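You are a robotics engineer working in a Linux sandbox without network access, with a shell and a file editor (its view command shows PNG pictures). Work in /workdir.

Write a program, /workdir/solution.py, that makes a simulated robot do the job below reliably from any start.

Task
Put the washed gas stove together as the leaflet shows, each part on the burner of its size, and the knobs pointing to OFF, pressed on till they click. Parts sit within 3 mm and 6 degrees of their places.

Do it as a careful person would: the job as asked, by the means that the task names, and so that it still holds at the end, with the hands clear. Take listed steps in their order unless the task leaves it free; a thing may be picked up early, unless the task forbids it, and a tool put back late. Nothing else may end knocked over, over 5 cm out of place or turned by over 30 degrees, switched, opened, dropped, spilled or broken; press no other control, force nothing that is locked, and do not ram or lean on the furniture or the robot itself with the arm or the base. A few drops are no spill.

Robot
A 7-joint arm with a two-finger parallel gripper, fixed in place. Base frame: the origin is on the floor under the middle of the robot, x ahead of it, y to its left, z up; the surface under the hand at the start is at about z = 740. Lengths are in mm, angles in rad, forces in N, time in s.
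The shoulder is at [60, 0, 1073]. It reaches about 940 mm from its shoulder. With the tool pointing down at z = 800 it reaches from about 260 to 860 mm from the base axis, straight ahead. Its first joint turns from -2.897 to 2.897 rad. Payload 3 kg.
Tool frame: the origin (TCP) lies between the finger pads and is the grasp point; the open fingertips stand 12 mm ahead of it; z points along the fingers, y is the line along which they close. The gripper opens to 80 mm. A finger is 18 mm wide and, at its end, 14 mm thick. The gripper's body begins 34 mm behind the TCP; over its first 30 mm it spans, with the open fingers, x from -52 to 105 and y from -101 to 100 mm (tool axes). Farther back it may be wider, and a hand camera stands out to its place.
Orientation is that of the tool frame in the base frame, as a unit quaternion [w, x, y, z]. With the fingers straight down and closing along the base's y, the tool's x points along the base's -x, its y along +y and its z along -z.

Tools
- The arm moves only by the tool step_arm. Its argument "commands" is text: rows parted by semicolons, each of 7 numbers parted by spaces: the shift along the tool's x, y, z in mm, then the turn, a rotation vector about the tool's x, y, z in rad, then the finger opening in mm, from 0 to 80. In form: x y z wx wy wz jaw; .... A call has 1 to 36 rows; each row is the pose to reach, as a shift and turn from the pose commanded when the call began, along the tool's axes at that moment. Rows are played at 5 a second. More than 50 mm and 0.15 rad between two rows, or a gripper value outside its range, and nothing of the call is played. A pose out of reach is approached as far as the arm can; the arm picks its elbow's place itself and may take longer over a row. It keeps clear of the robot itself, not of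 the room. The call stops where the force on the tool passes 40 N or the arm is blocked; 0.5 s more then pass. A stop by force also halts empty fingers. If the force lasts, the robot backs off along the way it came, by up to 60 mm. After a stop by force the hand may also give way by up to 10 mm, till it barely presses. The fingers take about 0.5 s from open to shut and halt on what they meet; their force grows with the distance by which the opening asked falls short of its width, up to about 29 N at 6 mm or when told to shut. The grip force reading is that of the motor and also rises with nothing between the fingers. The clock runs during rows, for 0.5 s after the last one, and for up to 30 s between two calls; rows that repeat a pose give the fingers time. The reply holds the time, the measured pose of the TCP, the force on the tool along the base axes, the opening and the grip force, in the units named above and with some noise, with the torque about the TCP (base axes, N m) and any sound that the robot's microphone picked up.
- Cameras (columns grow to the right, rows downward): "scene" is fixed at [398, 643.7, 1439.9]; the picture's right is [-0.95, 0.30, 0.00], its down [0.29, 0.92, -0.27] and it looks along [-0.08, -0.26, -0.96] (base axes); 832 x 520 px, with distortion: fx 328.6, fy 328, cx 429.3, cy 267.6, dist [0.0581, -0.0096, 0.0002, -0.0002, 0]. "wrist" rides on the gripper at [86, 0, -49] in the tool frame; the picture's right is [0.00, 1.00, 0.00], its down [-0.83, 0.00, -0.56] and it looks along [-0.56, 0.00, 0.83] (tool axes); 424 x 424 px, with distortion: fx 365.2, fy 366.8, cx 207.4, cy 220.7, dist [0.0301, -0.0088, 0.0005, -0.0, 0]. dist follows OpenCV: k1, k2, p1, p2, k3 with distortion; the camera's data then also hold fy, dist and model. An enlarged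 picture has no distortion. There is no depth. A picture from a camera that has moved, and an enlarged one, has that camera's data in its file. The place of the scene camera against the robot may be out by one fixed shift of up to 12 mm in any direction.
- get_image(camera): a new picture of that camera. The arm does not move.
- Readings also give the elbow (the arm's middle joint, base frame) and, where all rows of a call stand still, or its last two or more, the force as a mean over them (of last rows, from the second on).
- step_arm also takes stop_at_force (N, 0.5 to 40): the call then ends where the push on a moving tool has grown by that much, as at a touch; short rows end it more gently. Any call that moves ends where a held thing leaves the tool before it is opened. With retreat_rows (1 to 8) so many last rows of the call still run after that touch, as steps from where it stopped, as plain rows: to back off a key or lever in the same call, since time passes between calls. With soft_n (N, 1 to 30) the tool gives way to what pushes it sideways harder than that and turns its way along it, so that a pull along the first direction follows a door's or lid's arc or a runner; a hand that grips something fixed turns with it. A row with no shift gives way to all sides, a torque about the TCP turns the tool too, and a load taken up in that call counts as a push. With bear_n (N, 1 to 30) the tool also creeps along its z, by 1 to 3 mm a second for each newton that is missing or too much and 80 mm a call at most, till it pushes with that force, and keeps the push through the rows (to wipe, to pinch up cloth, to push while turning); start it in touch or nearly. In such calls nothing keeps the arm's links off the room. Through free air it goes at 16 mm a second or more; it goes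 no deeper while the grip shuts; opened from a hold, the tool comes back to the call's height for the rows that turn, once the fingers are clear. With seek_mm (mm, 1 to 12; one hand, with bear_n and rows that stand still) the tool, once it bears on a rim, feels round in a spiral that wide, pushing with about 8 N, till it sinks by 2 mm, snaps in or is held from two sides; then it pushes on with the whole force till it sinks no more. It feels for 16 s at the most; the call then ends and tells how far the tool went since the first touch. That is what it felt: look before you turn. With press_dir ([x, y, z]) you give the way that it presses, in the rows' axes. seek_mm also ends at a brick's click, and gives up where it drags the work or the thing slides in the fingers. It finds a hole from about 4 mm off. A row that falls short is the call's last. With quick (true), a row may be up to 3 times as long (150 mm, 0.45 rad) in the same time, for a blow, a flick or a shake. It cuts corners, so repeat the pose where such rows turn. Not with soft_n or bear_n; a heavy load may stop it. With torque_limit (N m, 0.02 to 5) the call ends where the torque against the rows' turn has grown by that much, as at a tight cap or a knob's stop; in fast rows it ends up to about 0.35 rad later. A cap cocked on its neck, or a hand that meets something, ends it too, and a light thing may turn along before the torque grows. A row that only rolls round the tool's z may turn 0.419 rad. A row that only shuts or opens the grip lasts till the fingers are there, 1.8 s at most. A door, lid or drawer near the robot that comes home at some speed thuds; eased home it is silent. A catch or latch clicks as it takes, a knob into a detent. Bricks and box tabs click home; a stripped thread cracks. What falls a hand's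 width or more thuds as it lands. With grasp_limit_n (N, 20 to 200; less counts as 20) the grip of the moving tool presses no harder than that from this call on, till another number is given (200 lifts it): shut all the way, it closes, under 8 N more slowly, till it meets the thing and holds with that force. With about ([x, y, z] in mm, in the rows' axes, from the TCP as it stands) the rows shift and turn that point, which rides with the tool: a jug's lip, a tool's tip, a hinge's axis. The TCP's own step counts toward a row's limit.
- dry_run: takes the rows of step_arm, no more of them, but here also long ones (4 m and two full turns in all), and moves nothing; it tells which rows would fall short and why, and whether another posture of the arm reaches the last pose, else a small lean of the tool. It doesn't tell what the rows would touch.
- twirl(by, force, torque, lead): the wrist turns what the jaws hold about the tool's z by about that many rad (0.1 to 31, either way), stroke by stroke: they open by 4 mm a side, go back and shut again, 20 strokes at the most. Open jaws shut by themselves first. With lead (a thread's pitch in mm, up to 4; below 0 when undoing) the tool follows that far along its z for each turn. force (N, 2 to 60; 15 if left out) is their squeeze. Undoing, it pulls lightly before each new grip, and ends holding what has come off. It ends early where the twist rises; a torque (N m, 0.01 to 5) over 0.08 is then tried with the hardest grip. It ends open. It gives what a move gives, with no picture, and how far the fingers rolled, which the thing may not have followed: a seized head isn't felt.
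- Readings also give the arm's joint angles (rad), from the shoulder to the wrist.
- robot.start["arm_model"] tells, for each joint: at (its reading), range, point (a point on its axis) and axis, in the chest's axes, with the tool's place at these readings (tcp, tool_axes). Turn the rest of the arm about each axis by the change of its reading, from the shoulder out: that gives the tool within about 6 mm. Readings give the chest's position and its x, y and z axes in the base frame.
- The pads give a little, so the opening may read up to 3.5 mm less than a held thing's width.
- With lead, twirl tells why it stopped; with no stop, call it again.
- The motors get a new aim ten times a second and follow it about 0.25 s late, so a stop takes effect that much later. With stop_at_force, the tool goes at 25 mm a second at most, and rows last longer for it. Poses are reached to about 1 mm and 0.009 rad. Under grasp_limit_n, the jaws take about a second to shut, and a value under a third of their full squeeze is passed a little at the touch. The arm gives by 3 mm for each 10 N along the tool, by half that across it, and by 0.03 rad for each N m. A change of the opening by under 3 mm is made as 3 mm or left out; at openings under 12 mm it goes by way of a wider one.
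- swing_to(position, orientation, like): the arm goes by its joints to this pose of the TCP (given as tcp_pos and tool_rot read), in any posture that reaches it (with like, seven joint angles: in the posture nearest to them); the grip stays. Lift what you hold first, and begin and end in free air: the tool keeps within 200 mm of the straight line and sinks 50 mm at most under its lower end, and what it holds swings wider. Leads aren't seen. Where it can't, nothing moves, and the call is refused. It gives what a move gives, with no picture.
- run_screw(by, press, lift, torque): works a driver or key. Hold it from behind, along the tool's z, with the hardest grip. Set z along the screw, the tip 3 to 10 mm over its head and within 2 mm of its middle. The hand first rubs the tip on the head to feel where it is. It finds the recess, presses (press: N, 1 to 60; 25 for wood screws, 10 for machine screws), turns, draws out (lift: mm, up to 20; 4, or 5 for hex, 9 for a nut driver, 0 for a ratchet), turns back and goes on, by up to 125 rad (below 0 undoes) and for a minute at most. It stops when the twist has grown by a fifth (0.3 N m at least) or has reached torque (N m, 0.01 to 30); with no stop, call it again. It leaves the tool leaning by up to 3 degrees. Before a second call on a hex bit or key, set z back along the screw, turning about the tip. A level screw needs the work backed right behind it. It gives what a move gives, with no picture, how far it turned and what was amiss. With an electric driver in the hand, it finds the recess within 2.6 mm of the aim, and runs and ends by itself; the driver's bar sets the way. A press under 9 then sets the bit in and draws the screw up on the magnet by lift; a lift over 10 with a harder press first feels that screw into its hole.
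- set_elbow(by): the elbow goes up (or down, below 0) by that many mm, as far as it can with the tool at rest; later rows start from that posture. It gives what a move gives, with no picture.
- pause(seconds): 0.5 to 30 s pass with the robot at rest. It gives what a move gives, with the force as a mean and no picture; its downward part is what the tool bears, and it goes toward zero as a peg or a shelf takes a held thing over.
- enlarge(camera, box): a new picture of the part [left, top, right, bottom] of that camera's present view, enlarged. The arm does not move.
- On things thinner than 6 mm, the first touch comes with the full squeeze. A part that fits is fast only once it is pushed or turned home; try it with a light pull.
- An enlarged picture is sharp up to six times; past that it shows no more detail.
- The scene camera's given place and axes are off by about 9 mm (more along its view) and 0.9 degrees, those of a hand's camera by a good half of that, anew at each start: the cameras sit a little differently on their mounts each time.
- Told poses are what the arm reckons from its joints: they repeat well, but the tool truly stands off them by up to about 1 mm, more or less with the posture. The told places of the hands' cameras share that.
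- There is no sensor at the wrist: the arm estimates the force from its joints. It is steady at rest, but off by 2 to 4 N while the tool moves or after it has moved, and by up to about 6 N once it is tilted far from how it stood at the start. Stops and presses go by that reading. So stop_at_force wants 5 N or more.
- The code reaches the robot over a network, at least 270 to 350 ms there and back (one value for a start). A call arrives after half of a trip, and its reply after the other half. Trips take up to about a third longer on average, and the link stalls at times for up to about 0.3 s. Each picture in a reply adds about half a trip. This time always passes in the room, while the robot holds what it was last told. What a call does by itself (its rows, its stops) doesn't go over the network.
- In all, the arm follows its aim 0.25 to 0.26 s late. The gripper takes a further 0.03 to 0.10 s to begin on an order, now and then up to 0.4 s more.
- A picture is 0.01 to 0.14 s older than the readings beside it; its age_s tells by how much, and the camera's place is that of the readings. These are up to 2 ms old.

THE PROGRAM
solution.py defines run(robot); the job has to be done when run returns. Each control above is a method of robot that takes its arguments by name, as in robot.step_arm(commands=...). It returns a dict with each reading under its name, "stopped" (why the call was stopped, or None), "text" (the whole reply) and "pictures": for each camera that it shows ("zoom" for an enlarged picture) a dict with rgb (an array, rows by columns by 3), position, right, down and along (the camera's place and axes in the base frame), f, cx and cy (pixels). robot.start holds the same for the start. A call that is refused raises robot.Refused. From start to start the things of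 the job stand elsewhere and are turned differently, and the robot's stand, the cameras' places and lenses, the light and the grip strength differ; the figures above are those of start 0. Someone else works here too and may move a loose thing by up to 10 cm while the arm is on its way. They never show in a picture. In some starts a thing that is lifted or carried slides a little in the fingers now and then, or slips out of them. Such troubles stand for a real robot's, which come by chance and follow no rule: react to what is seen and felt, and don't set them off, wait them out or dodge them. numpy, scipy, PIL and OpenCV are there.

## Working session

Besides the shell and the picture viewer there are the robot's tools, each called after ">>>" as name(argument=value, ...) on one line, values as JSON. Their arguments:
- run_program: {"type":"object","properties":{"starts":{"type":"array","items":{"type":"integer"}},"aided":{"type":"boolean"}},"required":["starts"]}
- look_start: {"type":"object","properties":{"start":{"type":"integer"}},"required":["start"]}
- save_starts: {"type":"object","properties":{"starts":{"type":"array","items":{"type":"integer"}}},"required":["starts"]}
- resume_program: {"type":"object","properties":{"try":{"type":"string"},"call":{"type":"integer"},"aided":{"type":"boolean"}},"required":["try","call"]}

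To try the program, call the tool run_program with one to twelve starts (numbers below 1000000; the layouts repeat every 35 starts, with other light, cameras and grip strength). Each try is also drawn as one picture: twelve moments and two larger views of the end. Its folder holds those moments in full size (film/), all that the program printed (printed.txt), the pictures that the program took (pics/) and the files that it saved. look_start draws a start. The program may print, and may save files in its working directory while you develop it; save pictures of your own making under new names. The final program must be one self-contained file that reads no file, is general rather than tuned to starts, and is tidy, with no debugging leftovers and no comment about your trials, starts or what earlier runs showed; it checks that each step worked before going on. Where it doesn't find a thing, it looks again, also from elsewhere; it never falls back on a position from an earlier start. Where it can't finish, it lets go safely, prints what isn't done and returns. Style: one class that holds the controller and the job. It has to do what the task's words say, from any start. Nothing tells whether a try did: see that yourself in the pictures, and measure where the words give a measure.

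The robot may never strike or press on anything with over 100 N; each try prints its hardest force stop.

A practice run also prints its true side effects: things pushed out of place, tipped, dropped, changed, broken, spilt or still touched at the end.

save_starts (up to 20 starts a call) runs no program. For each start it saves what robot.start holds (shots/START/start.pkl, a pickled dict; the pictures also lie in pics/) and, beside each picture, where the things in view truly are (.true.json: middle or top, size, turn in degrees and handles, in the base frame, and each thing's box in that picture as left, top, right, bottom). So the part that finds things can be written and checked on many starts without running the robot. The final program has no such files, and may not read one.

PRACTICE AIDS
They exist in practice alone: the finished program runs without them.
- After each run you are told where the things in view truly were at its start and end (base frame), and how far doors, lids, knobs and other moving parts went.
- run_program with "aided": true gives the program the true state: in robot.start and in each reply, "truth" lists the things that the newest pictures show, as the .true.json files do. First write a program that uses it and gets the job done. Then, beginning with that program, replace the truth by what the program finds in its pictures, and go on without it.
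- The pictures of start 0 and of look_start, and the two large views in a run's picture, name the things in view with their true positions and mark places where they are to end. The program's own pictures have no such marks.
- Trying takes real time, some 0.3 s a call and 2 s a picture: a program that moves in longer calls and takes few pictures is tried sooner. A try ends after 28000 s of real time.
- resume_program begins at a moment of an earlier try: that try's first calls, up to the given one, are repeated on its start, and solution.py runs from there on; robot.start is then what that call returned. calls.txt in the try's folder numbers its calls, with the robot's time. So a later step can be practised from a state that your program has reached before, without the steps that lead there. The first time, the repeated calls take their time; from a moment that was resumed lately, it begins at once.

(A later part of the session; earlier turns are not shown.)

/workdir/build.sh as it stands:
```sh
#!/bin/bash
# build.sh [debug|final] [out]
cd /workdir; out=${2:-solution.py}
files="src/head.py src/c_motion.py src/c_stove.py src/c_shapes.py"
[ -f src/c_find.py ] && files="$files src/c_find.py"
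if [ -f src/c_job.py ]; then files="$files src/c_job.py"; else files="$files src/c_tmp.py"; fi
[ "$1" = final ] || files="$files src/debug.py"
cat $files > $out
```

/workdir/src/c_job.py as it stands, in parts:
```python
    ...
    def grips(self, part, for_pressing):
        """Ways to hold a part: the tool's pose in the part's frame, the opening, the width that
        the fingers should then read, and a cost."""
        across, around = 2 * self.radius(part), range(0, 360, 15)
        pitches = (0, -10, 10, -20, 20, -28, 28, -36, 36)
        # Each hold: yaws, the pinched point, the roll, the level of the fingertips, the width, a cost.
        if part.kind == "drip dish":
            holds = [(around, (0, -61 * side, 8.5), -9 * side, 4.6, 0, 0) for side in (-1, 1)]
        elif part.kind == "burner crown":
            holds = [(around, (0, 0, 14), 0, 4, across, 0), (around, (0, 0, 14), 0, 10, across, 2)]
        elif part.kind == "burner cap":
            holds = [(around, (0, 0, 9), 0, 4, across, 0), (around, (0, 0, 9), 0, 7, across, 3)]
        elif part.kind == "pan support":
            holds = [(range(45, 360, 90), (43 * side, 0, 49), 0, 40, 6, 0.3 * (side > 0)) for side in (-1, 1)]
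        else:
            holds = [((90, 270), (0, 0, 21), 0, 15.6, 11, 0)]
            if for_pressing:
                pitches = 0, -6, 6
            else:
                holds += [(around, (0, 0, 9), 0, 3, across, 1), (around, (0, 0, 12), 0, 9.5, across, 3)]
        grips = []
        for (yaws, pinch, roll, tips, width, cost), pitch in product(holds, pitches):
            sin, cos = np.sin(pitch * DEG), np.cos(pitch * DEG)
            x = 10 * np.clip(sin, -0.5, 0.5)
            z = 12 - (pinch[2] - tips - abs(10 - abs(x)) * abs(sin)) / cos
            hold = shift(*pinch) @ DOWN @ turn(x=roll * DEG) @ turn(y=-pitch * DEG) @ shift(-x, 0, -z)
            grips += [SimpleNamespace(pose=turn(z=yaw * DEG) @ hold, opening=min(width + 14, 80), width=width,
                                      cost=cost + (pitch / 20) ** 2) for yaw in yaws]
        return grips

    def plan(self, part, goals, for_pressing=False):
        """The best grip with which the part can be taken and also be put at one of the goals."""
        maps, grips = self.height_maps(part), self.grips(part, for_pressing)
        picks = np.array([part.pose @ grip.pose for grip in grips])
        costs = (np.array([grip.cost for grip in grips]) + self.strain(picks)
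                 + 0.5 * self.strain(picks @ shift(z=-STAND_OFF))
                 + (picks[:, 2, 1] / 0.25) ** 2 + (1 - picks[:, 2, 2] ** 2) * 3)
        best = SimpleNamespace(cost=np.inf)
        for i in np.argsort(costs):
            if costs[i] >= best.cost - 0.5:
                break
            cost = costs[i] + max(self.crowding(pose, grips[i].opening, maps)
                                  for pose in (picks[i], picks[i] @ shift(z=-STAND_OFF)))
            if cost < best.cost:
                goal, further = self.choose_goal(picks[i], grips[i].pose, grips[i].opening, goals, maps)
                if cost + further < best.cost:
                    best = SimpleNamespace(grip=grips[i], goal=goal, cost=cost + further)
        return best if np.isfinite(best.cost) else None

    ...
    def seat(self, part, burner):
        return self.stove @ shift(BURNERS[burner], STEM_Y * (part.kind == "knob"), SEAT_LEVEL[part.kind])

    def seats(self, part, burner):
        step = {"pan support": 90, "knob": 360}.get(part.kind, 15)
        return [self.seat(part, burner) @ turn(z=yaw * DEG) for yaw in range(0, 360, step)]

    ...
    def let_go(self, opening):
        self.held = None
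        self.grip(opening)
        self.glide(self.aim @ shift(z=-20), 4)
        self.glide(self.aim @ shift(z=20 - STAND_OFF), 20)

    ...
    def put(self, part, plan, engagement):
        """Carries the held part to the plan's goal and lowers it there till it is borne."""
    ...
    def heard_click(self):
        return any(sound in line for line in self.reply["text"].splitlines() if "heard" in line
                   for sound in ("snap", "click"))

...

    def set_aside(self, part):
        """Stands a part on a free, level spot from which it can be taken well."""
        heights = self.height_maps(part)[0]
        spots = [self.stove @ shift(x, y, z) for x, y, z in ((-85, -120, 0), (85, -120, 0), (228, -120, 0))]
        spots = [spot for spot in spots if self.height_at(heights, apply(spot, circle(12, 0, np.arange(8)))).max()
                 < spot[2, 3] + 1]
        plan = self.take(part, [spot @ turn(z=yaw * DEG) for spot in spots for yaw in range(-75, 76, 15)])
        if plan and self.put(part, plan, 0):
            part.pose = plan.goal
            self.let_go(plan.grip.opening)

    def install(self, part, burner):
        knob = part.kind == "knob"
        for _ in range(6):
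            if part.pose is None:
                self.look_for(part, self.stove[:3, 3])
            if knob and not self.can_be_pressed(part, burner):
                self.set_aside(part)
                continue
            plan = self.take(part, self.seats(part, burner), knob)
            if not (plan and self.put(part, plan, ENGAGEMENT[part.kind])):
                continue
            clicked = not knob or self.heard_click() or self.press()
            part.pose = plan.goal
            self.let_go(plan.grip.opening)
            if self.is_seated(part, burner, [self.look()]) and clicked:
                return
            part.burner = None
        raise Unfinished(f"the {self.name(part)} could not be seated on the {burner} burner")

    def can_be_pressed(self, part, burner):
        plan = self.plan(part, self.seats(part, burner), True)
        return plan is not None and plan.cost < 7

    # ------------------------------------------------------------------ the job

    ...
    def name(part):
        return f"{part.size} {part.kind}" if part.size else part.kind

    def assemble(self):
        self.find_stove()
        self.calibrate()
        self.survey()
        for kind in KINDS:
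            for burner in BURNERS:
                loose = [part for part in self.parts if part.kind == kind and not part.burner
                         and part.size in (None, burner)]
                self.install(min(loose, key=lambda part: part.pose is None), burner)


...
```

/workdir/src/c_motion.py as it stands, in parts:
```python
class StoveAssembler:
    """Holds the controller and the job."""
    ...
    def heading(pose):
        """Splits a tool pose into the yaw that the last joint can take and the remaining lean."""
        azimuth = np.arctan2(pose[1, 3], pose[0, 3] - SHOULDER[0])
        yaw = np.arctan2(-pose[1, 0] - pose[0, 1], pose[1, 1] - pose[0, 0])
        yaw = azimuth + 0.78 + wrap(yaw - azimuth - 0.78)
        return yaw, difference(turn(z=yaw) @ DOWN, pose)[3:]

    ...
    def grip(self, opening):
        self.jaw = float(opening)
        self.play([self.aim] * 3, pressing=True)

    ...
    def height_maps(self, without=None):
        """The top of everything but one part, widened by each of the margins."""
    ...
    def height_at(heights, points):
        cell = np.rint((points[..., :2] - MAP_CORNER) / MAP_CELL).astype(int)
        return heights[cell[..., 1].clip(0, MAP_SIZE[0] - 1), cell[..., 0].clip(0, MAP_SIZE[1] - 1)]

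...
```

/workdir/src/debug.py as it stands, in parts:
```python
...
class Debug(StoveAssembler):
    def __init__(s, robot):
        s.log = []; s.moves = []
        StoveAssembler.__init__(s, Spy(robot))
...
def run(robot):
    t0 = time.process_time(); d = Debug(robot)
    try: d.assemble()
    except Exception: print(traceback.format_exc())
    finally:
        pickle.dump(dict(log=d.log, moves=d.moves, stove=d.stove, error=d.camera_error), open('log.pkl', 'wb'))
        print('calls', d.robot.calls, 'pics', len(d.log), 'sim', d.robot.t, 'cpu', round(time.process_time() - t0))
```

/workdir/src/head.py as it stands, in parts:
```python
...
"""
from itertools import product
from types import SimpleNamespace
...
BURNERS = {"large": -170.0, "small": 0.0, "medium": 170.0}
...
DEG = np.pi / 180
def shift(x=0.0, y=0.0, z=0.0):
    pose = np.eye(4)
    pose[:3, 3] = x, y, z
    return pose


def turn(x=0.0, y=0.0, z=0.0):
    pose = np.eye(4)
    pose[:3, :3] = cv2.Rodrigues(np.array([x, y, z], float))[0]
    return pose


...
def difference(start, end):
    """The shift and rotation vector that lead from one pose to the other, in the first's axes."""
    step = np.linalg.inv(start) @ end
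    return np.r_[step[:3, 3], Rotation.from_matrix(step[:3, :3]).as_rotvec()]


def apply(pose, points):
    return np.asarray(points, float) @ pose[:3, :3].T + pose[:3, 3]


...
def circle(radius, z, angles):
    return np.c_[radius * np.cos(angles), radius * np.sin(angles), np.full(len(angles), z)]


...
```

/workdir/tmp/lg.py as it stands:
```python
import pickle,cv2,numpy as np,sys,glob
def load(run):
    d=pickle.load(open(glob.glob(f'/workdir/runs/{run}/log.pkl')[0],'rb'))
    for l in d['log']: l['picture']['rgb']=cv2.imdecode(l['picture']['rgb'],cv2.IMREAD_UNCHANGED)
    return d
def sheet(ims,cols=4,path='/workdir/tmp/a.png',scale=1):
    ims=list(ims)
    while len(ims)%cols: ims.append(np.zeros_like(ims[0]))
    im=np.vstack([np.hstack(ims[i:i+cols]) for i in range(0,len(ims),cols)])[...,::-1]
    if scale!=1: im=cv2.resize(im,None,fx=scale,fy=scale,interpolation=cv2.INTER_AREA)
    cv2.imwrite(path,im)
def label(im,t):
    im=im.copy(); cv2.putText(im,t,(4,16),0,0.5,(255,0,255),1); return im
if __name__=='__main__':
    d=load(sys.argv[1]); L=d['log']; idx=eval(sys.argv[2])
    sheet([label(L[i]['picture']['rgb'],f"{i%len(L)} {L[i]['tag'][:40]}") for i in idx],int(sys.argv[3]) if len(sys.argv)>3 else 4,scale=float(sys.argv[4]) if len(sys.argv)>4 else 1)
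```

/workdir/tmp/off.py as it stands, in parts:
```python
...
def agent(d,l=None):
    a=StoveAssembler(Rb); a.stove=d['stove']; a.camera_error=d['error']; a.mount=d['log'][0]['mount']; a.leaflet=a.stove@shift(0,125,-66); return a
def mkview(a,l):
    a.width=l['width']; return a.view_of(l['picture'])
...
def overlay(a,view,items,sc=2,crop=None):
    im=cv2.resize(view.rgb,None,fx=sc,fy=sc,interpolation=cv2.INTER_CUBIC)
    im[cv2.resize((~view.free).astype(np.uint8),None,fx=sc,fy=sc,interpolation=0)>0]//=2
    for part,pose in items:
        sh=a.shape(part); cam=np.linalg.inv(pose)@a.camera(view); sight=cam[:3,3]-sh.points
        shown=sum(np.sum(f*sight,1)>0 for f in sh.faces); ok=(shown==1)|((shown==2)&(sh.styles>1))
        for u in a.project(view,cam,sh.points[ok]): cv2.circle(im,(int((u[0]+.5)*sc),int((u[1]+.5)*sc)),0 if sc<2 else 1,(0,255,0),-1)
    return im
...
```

```bash
cd /workdir && python - <<'E'
s=open('src/c_job.py').read()
s=s.replace('pitches = (0, -10, 10, -20, 20, -28, 28, -36, 36)','pitches = (0, -10, 10, -20, 20, -28, 28, -36, 36, -44, 44)')
a=s.index('    def set_aside(');b=s.index('    def install(')
s=s[:a]+'''    def free_spots(self, part):
        """Poses on the front of the top plate at which a knob can stand till its turn."""
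        heights = self.height_maps(part)[0]
        spots = [self.stove @ shift(x, -120) for x in (-85, 85, 228)]
        return [spot @ turn(z=yaw * DEG) for spot in spots for yaw in range(-75, 136, 15)
                if self.height_at(heights, apply(spot, circle(12, 0, np.arange(8)))).max() < spot[2, 3] + 1]

    def set_aside(self, part):
        plan = self.take(part, self.free_spots(part))
        if plan and self.put(part, plan, 0):
            part.pose = plan.goal
            self.let_go(plan.grip.opening)

    def effort(self, part, goals, for_pressing=False):
        plan = self.plan(part, goals, for_pressing)
        return np.inf if plan is None else plan.cost

    def rescue_knobs(self):
        """Sets aside at once any knob that the assembled burners would put out of reach."""
        others, knobs = self.parts[:-3], self.parts[-3:]
        for knob in knobs:
            if knob.pose is None:
                continue
            lying = [part.pose for part in others]
            for part, burner in zip(others, cycle(BURNERS)):
                part.pose = self.seat(part, burner)
            later = min(self.effort(knob, self.seats(knob, "small"), True), self.effort(knob, self.free_spots(knob)))
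            for part, pose in zip(others, lying):
                part.pose = pose
            if later > 6 and self.effort(knob, self.free_spots(knob)) < later - 2:
                self.set_aside(knob)

'''+s[b:]
s=s.replace('if knob and not self.can_be_pressed(part, burner):','if knob and self.effort(part, self.seats(part, burner), True) > 7:')
a=s.index('    def can_be_pressed(');b=s.index('    # ------------------------------------------------------------------ the job')
s=s[:a]+s[b:]
s=s.replace('''        self.survey()
''','''        self.survey()
        self.rescue_knobs()
''')
s=s.replace('''        maps, grips = self.height_maps(part), self.grips(part, for_pressing)
''','''        if not goals:
            return None
        maps, grips = self.height_maps(part), self.grips(part, for_pressing)
''')
open('src/c_job.py','w').write(s)
s=open('src/head.py').read()
s=s.replace('from itertools import product','from itertools import cycle, product')
open('src/head.py','w').write(s)
s=open('src/debug.py').read()
s=s.replace('#EXTRA\n','''    def tr(s, part, pose):
        if not s.robot.truth: return ''
        half = {'drip dish': 6, 'burner crown': 10, 'burner cap': 7.5, 'pan support': 27, 'knob': 13.5}[part.kind]
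        c = apply(pose, [0, 0, half]); T = [t for t in s.robot.truth if t['name'].endswith(s.name(part))]
        if not T: return 'truth none'
        t = min(T, key=lambda t: np.linalg.norm(c - t['centre'])); dy = np.degrees(np.arctan2(pose[1, 0] - pose[0, 1], pose[0, 0] + pose[1, 1])) - t['yaw']
        dy = {'knob': (dy + 180) % 360 - 180, 'pan support': (dy + 45) % 90 - 45}.get(part.kind, 0)
        return f"vs truth {(c - t['centre']).round(1)} tilt {np.degrees(np.arccos(min(1, pose[2, 2]))):.1f}/{t['tilt']} dyaw {dy:.1f}"
    def local(s, pose): return apply(np.linalg.inv(s.stove), pose[:3, 3]).round()
    def survey(s):
        StoveAssembler.survey(s)
        print('leaflet', s.local(s.leaflet), round(np.degrees(difference(s.stove, s.leaflet)[5])), s.leaflet_half_width, 'missing', [s.name(p) for p in s.parts if p.pose is None])
    def install(s, part, burner):
        print('==', s.name(part), burner, None if part.pose is None else s.local(part.pose), 'call', s.robot.calls); s.tries = 0
        try: StoveAssembler.install(s, part, burner)
        finally: s.summary.append(s.tries)
    def set_aside(s, part):
        print('-- aside', s.local(part.pose)); StoveAssembler.set_aside(s, part)
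    def look_for(s, part, near):
        print('  LOOKFOR', s.name(part), 'pic', len(s.log)); s.events.append('lookfor ' + s.name(part)); StoveAssembler.look_for(s, part, near); print('  found', s.local(part.pose), s.tr(part, part.pose))
    def plan(s, part, goals, for_pressing=False):
        plan = StoveAssembler.plan(s, part, goals, for_pressing)
        if sys._getframe(1).f_code.co_name == 'take':
            if plan is None: print('  plan NONE')
            else:
                T = part.pose @ plan.grip.pose; G = plan.goal @ plan.grip.pose; az = lambda T: np.arctan2(T[1, 3], T[0, 3] - 60)
                print(f'  plan c{plan.cost:.1f} lean {np.degrees(np.arccos(min(1, -T[2, 2]))):.0f}->{np.degrees(np.arccos(min(1, -G[2, 2]))):.0f} w{plan.grip.width:.0f} yaw {np.degrees(s.heading(T)[0] - az(T)):.0f}->{np.degrees(s.heading(G)[0] - az(G)):.0f}')
        return plan
    def locate(s, part, guess, views, fresh=False):
        pose, q = StoveAssembler.locate(s, part, guess, views, fresh); s.last_q = q
        if not fresh: print(f'  locate pic {views[-1].index} q {q:.2f} moved', (pose - guess)[:3, 3].round(1), s.tr(part, pose))
        return pose, q
    def fit(s, *a, **k):
        r = StoveAssembler.fit(s, *a, **k); s.qs.append(r[1]); return r
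    def take(s, *a):
        s.tries += 1; return StoveAssembler.take(s, *a)
    def check_load(s, plan):
        part = s.held; s.qs = []; w = s.width; n = len(s.log)
        ok = StoveAssembler.check_load(s, plan)
        d = difference(np.linalg.inv(plan.grip.pose), part.in_hand); d[:3] = part.in_hand[:3, 3] - np.linalg.inv(plan.grip.pose)[:3, 3]
        print(f'  load pic {n} {ok} w {w} q {s.qs[0] if s.qs else -1:.2f}/{max(s.qs[:21], default=-1):.2f} off', d[:3].round(1), np.degrees(d[3:]).round(1), s.tr(part, s.tool @ part.in_hand) if ok else '')
        return ok
    def glide(s, goal, step=30.0, **o):
        ok = StoveAssembler.glide(s, goal, step, **o); who = sys._getframe(1).f_code.co_name
        if who == 'put' and o or who == 'creep' and not ok or who == 'press' and (s.heard_click() or not ok): print('   ', who, 'err', (s.tool - goal)[:3, 3].round(1), 'F', s.force, 'w', s.width)
        return ok
    def is_seated(s, part, burner, views):
        ok = StoveAssembler.is_seated(s, part, burner, views)
        print('  SEATED' if ok else '  NOT SEATED', s.tr(part, s.seat(part, burner)))
        if not ok: s.events.append('not seated ' + s.name(part))
        return ok
    def misplacement(s, part, pose, goal):
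        m = StoveAssembler.misplacement(part, pose, goal); print('  misplacement', np.round(m, 1)); return m
''')
s=s.replace("s.log = []; s.moves = []","s.log = []; s.moves = []; s.qs = []; s.summary = []; s.events = []; s.tries = 0")
s=s.replace('''    t0 = time.process_time(); d = Debug(robot)
    try: d.assemble()
    except Exception: print(traceback.format_exc())
    finally:
''','''    t0 = time.process_time(); d = Debug(robot); out = sys.stdout; sys.stdout = open('diag.txt', 'w'); err = ''
    try: d.assemble()
    except Exception: err = traceback.format_exc(); print(err)
    finally:
        sys.stdout.close(); sys.stdout = out; print(err[-300:], d.summary, d.events)
''')
open('src/debug.py','w').write(s)
E
./build.sh debug
```

```text
(no output)
```

>>> run_program(starts=[16], aided=true)

```text
start 16: the program ran to its end; ended at 401 s after 174 calls; force stops 0; side effects: none; picture: runs/014_start16/film.png
truly, at the start (base frame, mm): gas stove middle [453.0, 283.0, 782.0], turned -45.0 degrees; large drip dish middle [875.0, -54.0, 754.0], turned -45.0 degrees; large burner crown middle [258.0, 654.0, 758.0], turned -45.0 degrees; large burner cap middle [767.0, 11.0, 755.0], turned -45.0 degrees; pan support middle [14.0, 594.0, 775.0], turned -45.0 degrees; small drip dish middle [765.0, -164.0, 754.0], turned -45.0 degrees; small burner crown middle [67.0, 477.0, 758.0], turned -45.0 degrees; small burner cap middle [757.0, 120.0, 755.0], turned -45.0 degrees; pan support middle [191.0, 537.0, 775.0], turned -30.0 degrees; medium drip dish middle [623.0, -86.0, 754.0], turned 140.0 degrees; medium burner crown middle [105.0, 391.0, 758.0], turned 15.0 degrees; medium burner cap middle [682.0, 58.0, 755.0], turned 46.0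 degrees; pan support middle [134.0, 714.0, 775.0], turned -15.0 degrees; stove knob middle [352.0, 607.0, 761.0], turned 166.0 degrees; stove knob middle [824.0, 161.0, 761.0], turned 57.0 degrees; stove knob middle [817.0, 74.0, 761.0], turned -60.0 degrees
truly, at the end (base frame, mm): gas stove middle [453.0, 283.0, 782.0], turned -45.0 degrees; large drip dish middle [352.0, 422.0, 812.0], turned -158.0 degrees; large burner crown middle [258.0, 654.0, 758.0], turned -45.0 degrees; large burner cap middle [767.0, 11.0, 755.0], turned -45.0 degrees; pan support middle [14.0, 594.0, 775.0], turned -45.0 degrees; small drip dish middle [744.0, -166.0, 754.0], turned -42.0 degrees; small burner crown middle [67.0, 477.0, 758.0], turned -45.0 degrees; small burner cap middle [757.0, 120.0, 755.0], turned -45.0 degrees; pan support middle [191.0, 537.0, 775.0], turned -30.0 degrees; medium drip dish middle [623.0, -86.0, 754.0], turned 140.0 degrees; medium burner crown middle [105.0, 391.0, 758.0], turned 15.0 degrees; medium burner cap middle [682.0, 58.0, 755.0], turned 46.0 degrees; pan support middle [134.0, 714.0, 775.0], turned -15.0 degrees; stove knob middle [352.0, 607.0, 761.0], turned 166.0 degrees; stove knob middle [824.0, 161.0, 761.0], turned 57.0 degrees; stove knob middle [817.0, 74.0, 761.0], turned -60.0 degrees
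ssembler.install(s, part, burner)
         ~~~~~~~~~~~~~~~~~~~~~~^^^^^^^^^^^^^^^^^
  File "solution.py", line 1091, in install
    raise Unfinished(f"the {self.name(part)} could not be seated on the {burner} burner")
<run_path>.Unfinished: the small drip dish could not be seated on the small burner
 [3, 6] ['lookfor large drip dish', 'lookfor large drip dish', 'lookfor small drip dish', 'lookfor small drip dish', 'lookfor small drip dish', 'lookfor small drip dish', 'lookfor small drip dish', 'lookfor small drip dish']
calls 174 pics 50 sim 399.9 cpu 38
```

```bash
cd /workdir; cat runs/$(ls runs | tail -1)/diag.txt | cut -c1-230
```

```text
calibrated (11, 39, np.float64(0.103)) [-2.04  3.33 11.22 -2.91  4.78 -3.55] stove [471.3 301.2 807.1] -45.03 pics 13
leaflet [-12. 182. -66.] -7 216 missing []
== large drip dish large [537.  34. -58.] call 44
  plan c1.4 lean 9->9 w0 yaw 111->-72
  locate pic 22 q 0.90 moved [-0.1  0.2  0.5] vs truth [-0.2 -0.9  1.4] tilt 0.2/0 dyaw 0.0
   ! 49 grip take ['gripper_force: 31.1'] [814. -71. 766.]
   ! 50 take take ['gripper_force: 31.2'] [814. -71. 766.]
   ! 54 grip let_go ['gripper_force: 0.2'] [815. -70. 803.]
  LOOKFOR large drip dish pic 24
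  found [531.  37. -58.] vs truth [ 0.7 -0.6  0.9] tilt 0.1/0 dyaw 0.0
  load pic 23 False w 0.0 q 0.00/0.00 off [-0.3 -0.2  0.4] [-0.2 -0.1  0. ] 
  plan c1.4 lean 9->9 w0 yaw 94->-31
  locate pic 25 q 0.90 moved [-0.2 -0.1  0.3] vs truth [ 0.5 -0.7  1.2] tilt 0.2/0 dyaw 0.0
   ! 63 grip take ['gripper_force: 34.3'] [810. -48. 765.]
   ! 64 take take ['gripper_force: 34.2'] [810. -48. 765.]
   ! 68 grip let_go ['gripper_force: 0.2'] [811. -48. 802.]
  LOOKFOR large drip dish pic 27
  found [534.  35. -58.] vs truth [ 0.2 -0.7  0.6] tilt 0.6/0 dyaw 0.0
  load pic 26 False w 2.3 q 0.00/0.00 off [ 0.1  0.2 -0.4] [ 0.4  0.1 -0.2] 
  plan c1.4 lean 8->9 w0 yaw 94->-72
  locate pic 28 q 0.89 moved [-0.3  0.1  0.6] vs truth [-0.1 -0.6  1.2] tilt 0.2/0 dyaw 0.0
   ! 77 grip take ['gripper_force: 30.3'] [811. -50. 767.]
   ! 78 take take ['gripper_force: 30.8'] [811. -50. 767.]
  load pic 29 True w 0.0 q 0.00/0.62 off [7.7 0.1 4.7] [-7.9 -0.2 -1.3] vs truth [ 1.5  3.2 -1.6] tilt 8.1/1 dyaw 0.0
   ! 82 travel put ['gripper_force: 30.6'] [370. 481. 864.]
  load pic 30 True w 0.0 q 0.00/0.56 off [14.6  0.7  2.6] [-13.5   0.7  -2.8] vs truth [-2.1 -0.7  0.6] tilt 5.9/8 dyaw 0.0
    put err [ 0.3 -0.1  2. ] F [-0.2 -1.5  4.4] w 0.0
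   ! 87 grip let_go ['gripper_force: 0.1'] [375. 480. 828.]
  locate pic 31 q 0.83 moved [1.5 0.4 0.6] vs truth [ 0.7 -0.2  1.6] tilt 0.1/0 dyaw 0.0
  misplacement [1.5 0.6 0.1 0. ]
  SEATED vs truth [-0.9 -0.5  1.1] tilt 0.0/0 dyaw 0.0
== small drip dish small [ 537. -121.  -58.] call 90
  plan c0.7 lean 9->9 w0 yaw 39->-55
  locate pic 32 q 0.92 moved [-0.2  0.1  0.6] vs truth [ 0.3 -0.4  1.6] tilt 0.1/0 dyaw 0.0
   ! 95 grip take ['gripper_force: 32.5'] [ 734. -111.  766.]
   ! 96 take take ['gripper_force: 32.6'] [ 734. -111.  766.]
   ! 100 grip let_go ['gripper_force: 0.0'] [ 734. -110.  803.]
  LOOKFOR small drip dish pic 34
  found [ 535. -118.  -59.] vs truth [-0.8  0.5  0.5] tilt 3.2/0 dyaw 0.0
  load pic 33 False w 0.0 q 0.00/0.00 off [-1.1  0.3  0.4] [-0.1 -0.1  0.2] 
  plan c0.5 lean 6->9 w0 yaw 39->-55
  locate pic 35 q 0.90 moved [ 0.5 -0.7  1.1] vs truth [-0.5  0.   1.6] tilt 0.6/0 dyaw 0.0
   ! 109 grip take ['gripper_force: 32.2'] [ 735. -109.  767.]
   ! 110 take take ['gripper_force: 32.1'] [ 735. -109.  767.]
   ! 114 grip let_go ['gripper_force: 0.1'] [ 735. -109.  804.]
  LOOKFOR small drip dish pic 37
  found [ 535. -116.  -60.] vs truth [ 0.6  0.6 -0.5] tilt 3.3/0 dyaw 0.0
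  load pic 36 False w 0.0 q 0.00/0.00 off [0.1 0.5 0.4] [0.2 0.1 0. ] 
  plan c0.5 lean 6->9 w0 yaw 23->-69
  locate pic 38 q 0.93 moved [ 0.5 -0.7  2. ] vs truth [1.  0.2 1.6] tilt 0.4/0 dyaw 0.0
   ! 123 grip take ['gripper_force: 34.0'] [ 752. -100.  766.]
   ! 124 take take ['gripper_force: 33.7'] [ 752. -100.  766.]
   ! 128 grip let_go ['gripper_force: 0.0'] [751. -99. 803.]
  LOOKFOR small drip dish pic 40
  found [ 534. -119.  -58.] vs truth [ 0.8 -0.3  1.2] tilt 0.1/0 dyaw 0.0
  load pic 39 False w 2.1 q 0.00/0.00 off [-0.1 -0.3 -0.1] [-0.1  0.1  0.2] 
  plan c0.8 lean 9->9 w0 yaw 17->16
  locate pic 41 q 0.91 moved [-0.1  0.2  0.1] vs truth [ 0.7 -0.1  1.3] tilt 0.1/0 dyaw 0.0
   ! 137 grip take ['gripper_force: 31.8'] [ 766. -222.  767.]
   ! 138 take take ['gripper_force: 31.8'] [ 766. -222.  767.]
   ! 142 grip let_go ['gripper_force: 0.0'] [ 766. -223.  803.]
  LOOKFOR small drip dish pic 43
  found [ 529. -127.  -58.] vs truth [ 0.6 -0.8  1.4] tilt 0.1/0 dyaw 0.0
  load pic 42 False w 0.0 q 0.00/0.00 off [ 0.  -0.   0.6] [0.1 0.2 0.1] 
  plan c0.8 lean 9->9 w0 yaw 33->30
  locate pic 44 q 0.96 moved [ 0.1  0.6 -0.1] vs truth [ 0.7 -0.2  1.3] tilt 0.1/0 dyaw 0.0
   ! 151 grip take ['gripper_force: 34.0'] [ 773. -221.  766.]
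   ! 152 take take ['gripper_force: 33.4'] [ 773. -221.  766.]
   ! 156 grip let_go ['gripper_force: 0.1'] [ 774. -222.  803.]
  LOOKFOR small drip dish pic 46
  found [ 528. -129.  -58.] vs truth [-0.3 -0.6  1.1] tilt 0.3/0 dyaw 0.0
  load pic 45 False w 2.3 q 0.00/0.00 off [-0.5 -0.8  0.3] [ 0.  -0.3 -0.2] 
  plan c0.7 lean 9->9 w0 yaw 39->-55
  locate pic 47 q 0.92 moved [0.1 0.3 0.6] vs truth [-0.2 -0.3  1.6] tilt 0.2/0 dyaw 0.0
   ! 165 grip take ['gripper_force: 31.2'] [ 723. -110.  766.]
   ! 166 take take ['gripper_force: 31.1'] [ 723. -110.  766.]
   ! 170 grip let_go ['gripper_force: 0.0'] [ 723. -109.  803.]
  LOOKFOR small drip dish pic 49
  found [ 524. -137.  -58.] vs truth [ 0.6 -0.8  1.1] tilt 0.1/0 dyaw 0.0
  load pic 48 False w 0.0 q 0.00/0.00 off [-0.3  0.5  0.4] [ 0.1  0.  -0.1] 
Traceback (most recent call last):
  File "solution.py", line 1206, in run
    try: d.assemble()
         ~~~~~~~~~~^^
  File "solution.py", line 1108, in assemble
    self.install(min(loose, key=lambda part: part.pose is None), burner)
    ~~~~~~~~~~~~^^^^^^^^^^^^^^^^^^^^^^^^^^^^^^^^^^^^^^^^^^^^^^^^^^^^^^^^
  File "solution.py", line 1165, in install
    try: StoveAssembler.install(s, part, burner)
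         ~~~~~~~~~~~~~~~~~~~~~~^^^^^^^^^^^^^^^^^
  File "solution.py", line 1091, in install
    raise Unfinished(f"the {self.name(part)} could not be seated on the {burner} burner")
<run_path>.Unfinished: the small drip dish could not be seated on the small burner
```

```bash
cd /workdir; cat > tmp/t6.py <<'E'
from off import *
def state(d,i):
    l=d['log'][i]; a=agent(d); a.stove=l['stove']; a.camera_error=l['error']; a.leaflet=l['leaflet']; a.parts=[SimpleNamespace(**p) for p in l['parts']]; a.tool=l['tool']
    a.held=None if l['held'] is None else a.parts[l['held']]
    return a,mkview(a,l),l
if __name__=='__main__':
    d=load(sys.argv[1]); ims=[]
    for i in eval(sys.argv[2]):
        a,v,l=state(d,i); n=d['log'][min(i+1,len(d['log'])-1)]
        if a.held: items=[(a.held,a.tool@n['parts'][l['held']]['in_hand'])]
        else: items=[(p,p.pose) for p in (SimpleNamespace(**q) for q in n['parts']) if p.pose is not None and np.linalg.norm((p.pose-a.tool)[:3,3])<200]
        ims.append(label(overlay(a,v,items,1),f"{i} {l['tag'][:30]}"))
        if a.held: print(i,[(t['centre'],t['tilt']) for t in l['truth'] or [] if t['name'].endswith(a.name(a.held))],a.tool[:3,3],l['width'])
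    sheet(ims,4)
E
cd tmp; python t6.py 014_start16 "[22,23,26,29,30,33,39,31]"
```

```text
23 [([872.0, -49.0, 790.0], 1)] [814.  -70.5 802.9] 0.0
26 [([873.0, -52.0, 791.0], 1)] [810.7 -47.5 802.5] 2.3
29 [([872.0, -62.0, 789.0], 1)] [810.7 -50.8 802.5] 0.0
30 [([347.0, 424.0, 848.0], 8)] [370.3 481.1 863.5] 0.0
33 [([767.0, -162.0, 790.0], 1)] [ 734.3 -110.3  803.4] 0.0
39 [([765.0, -160.0, 789.0], 2)] [751.3 -99.2 803.4] 2.1
```

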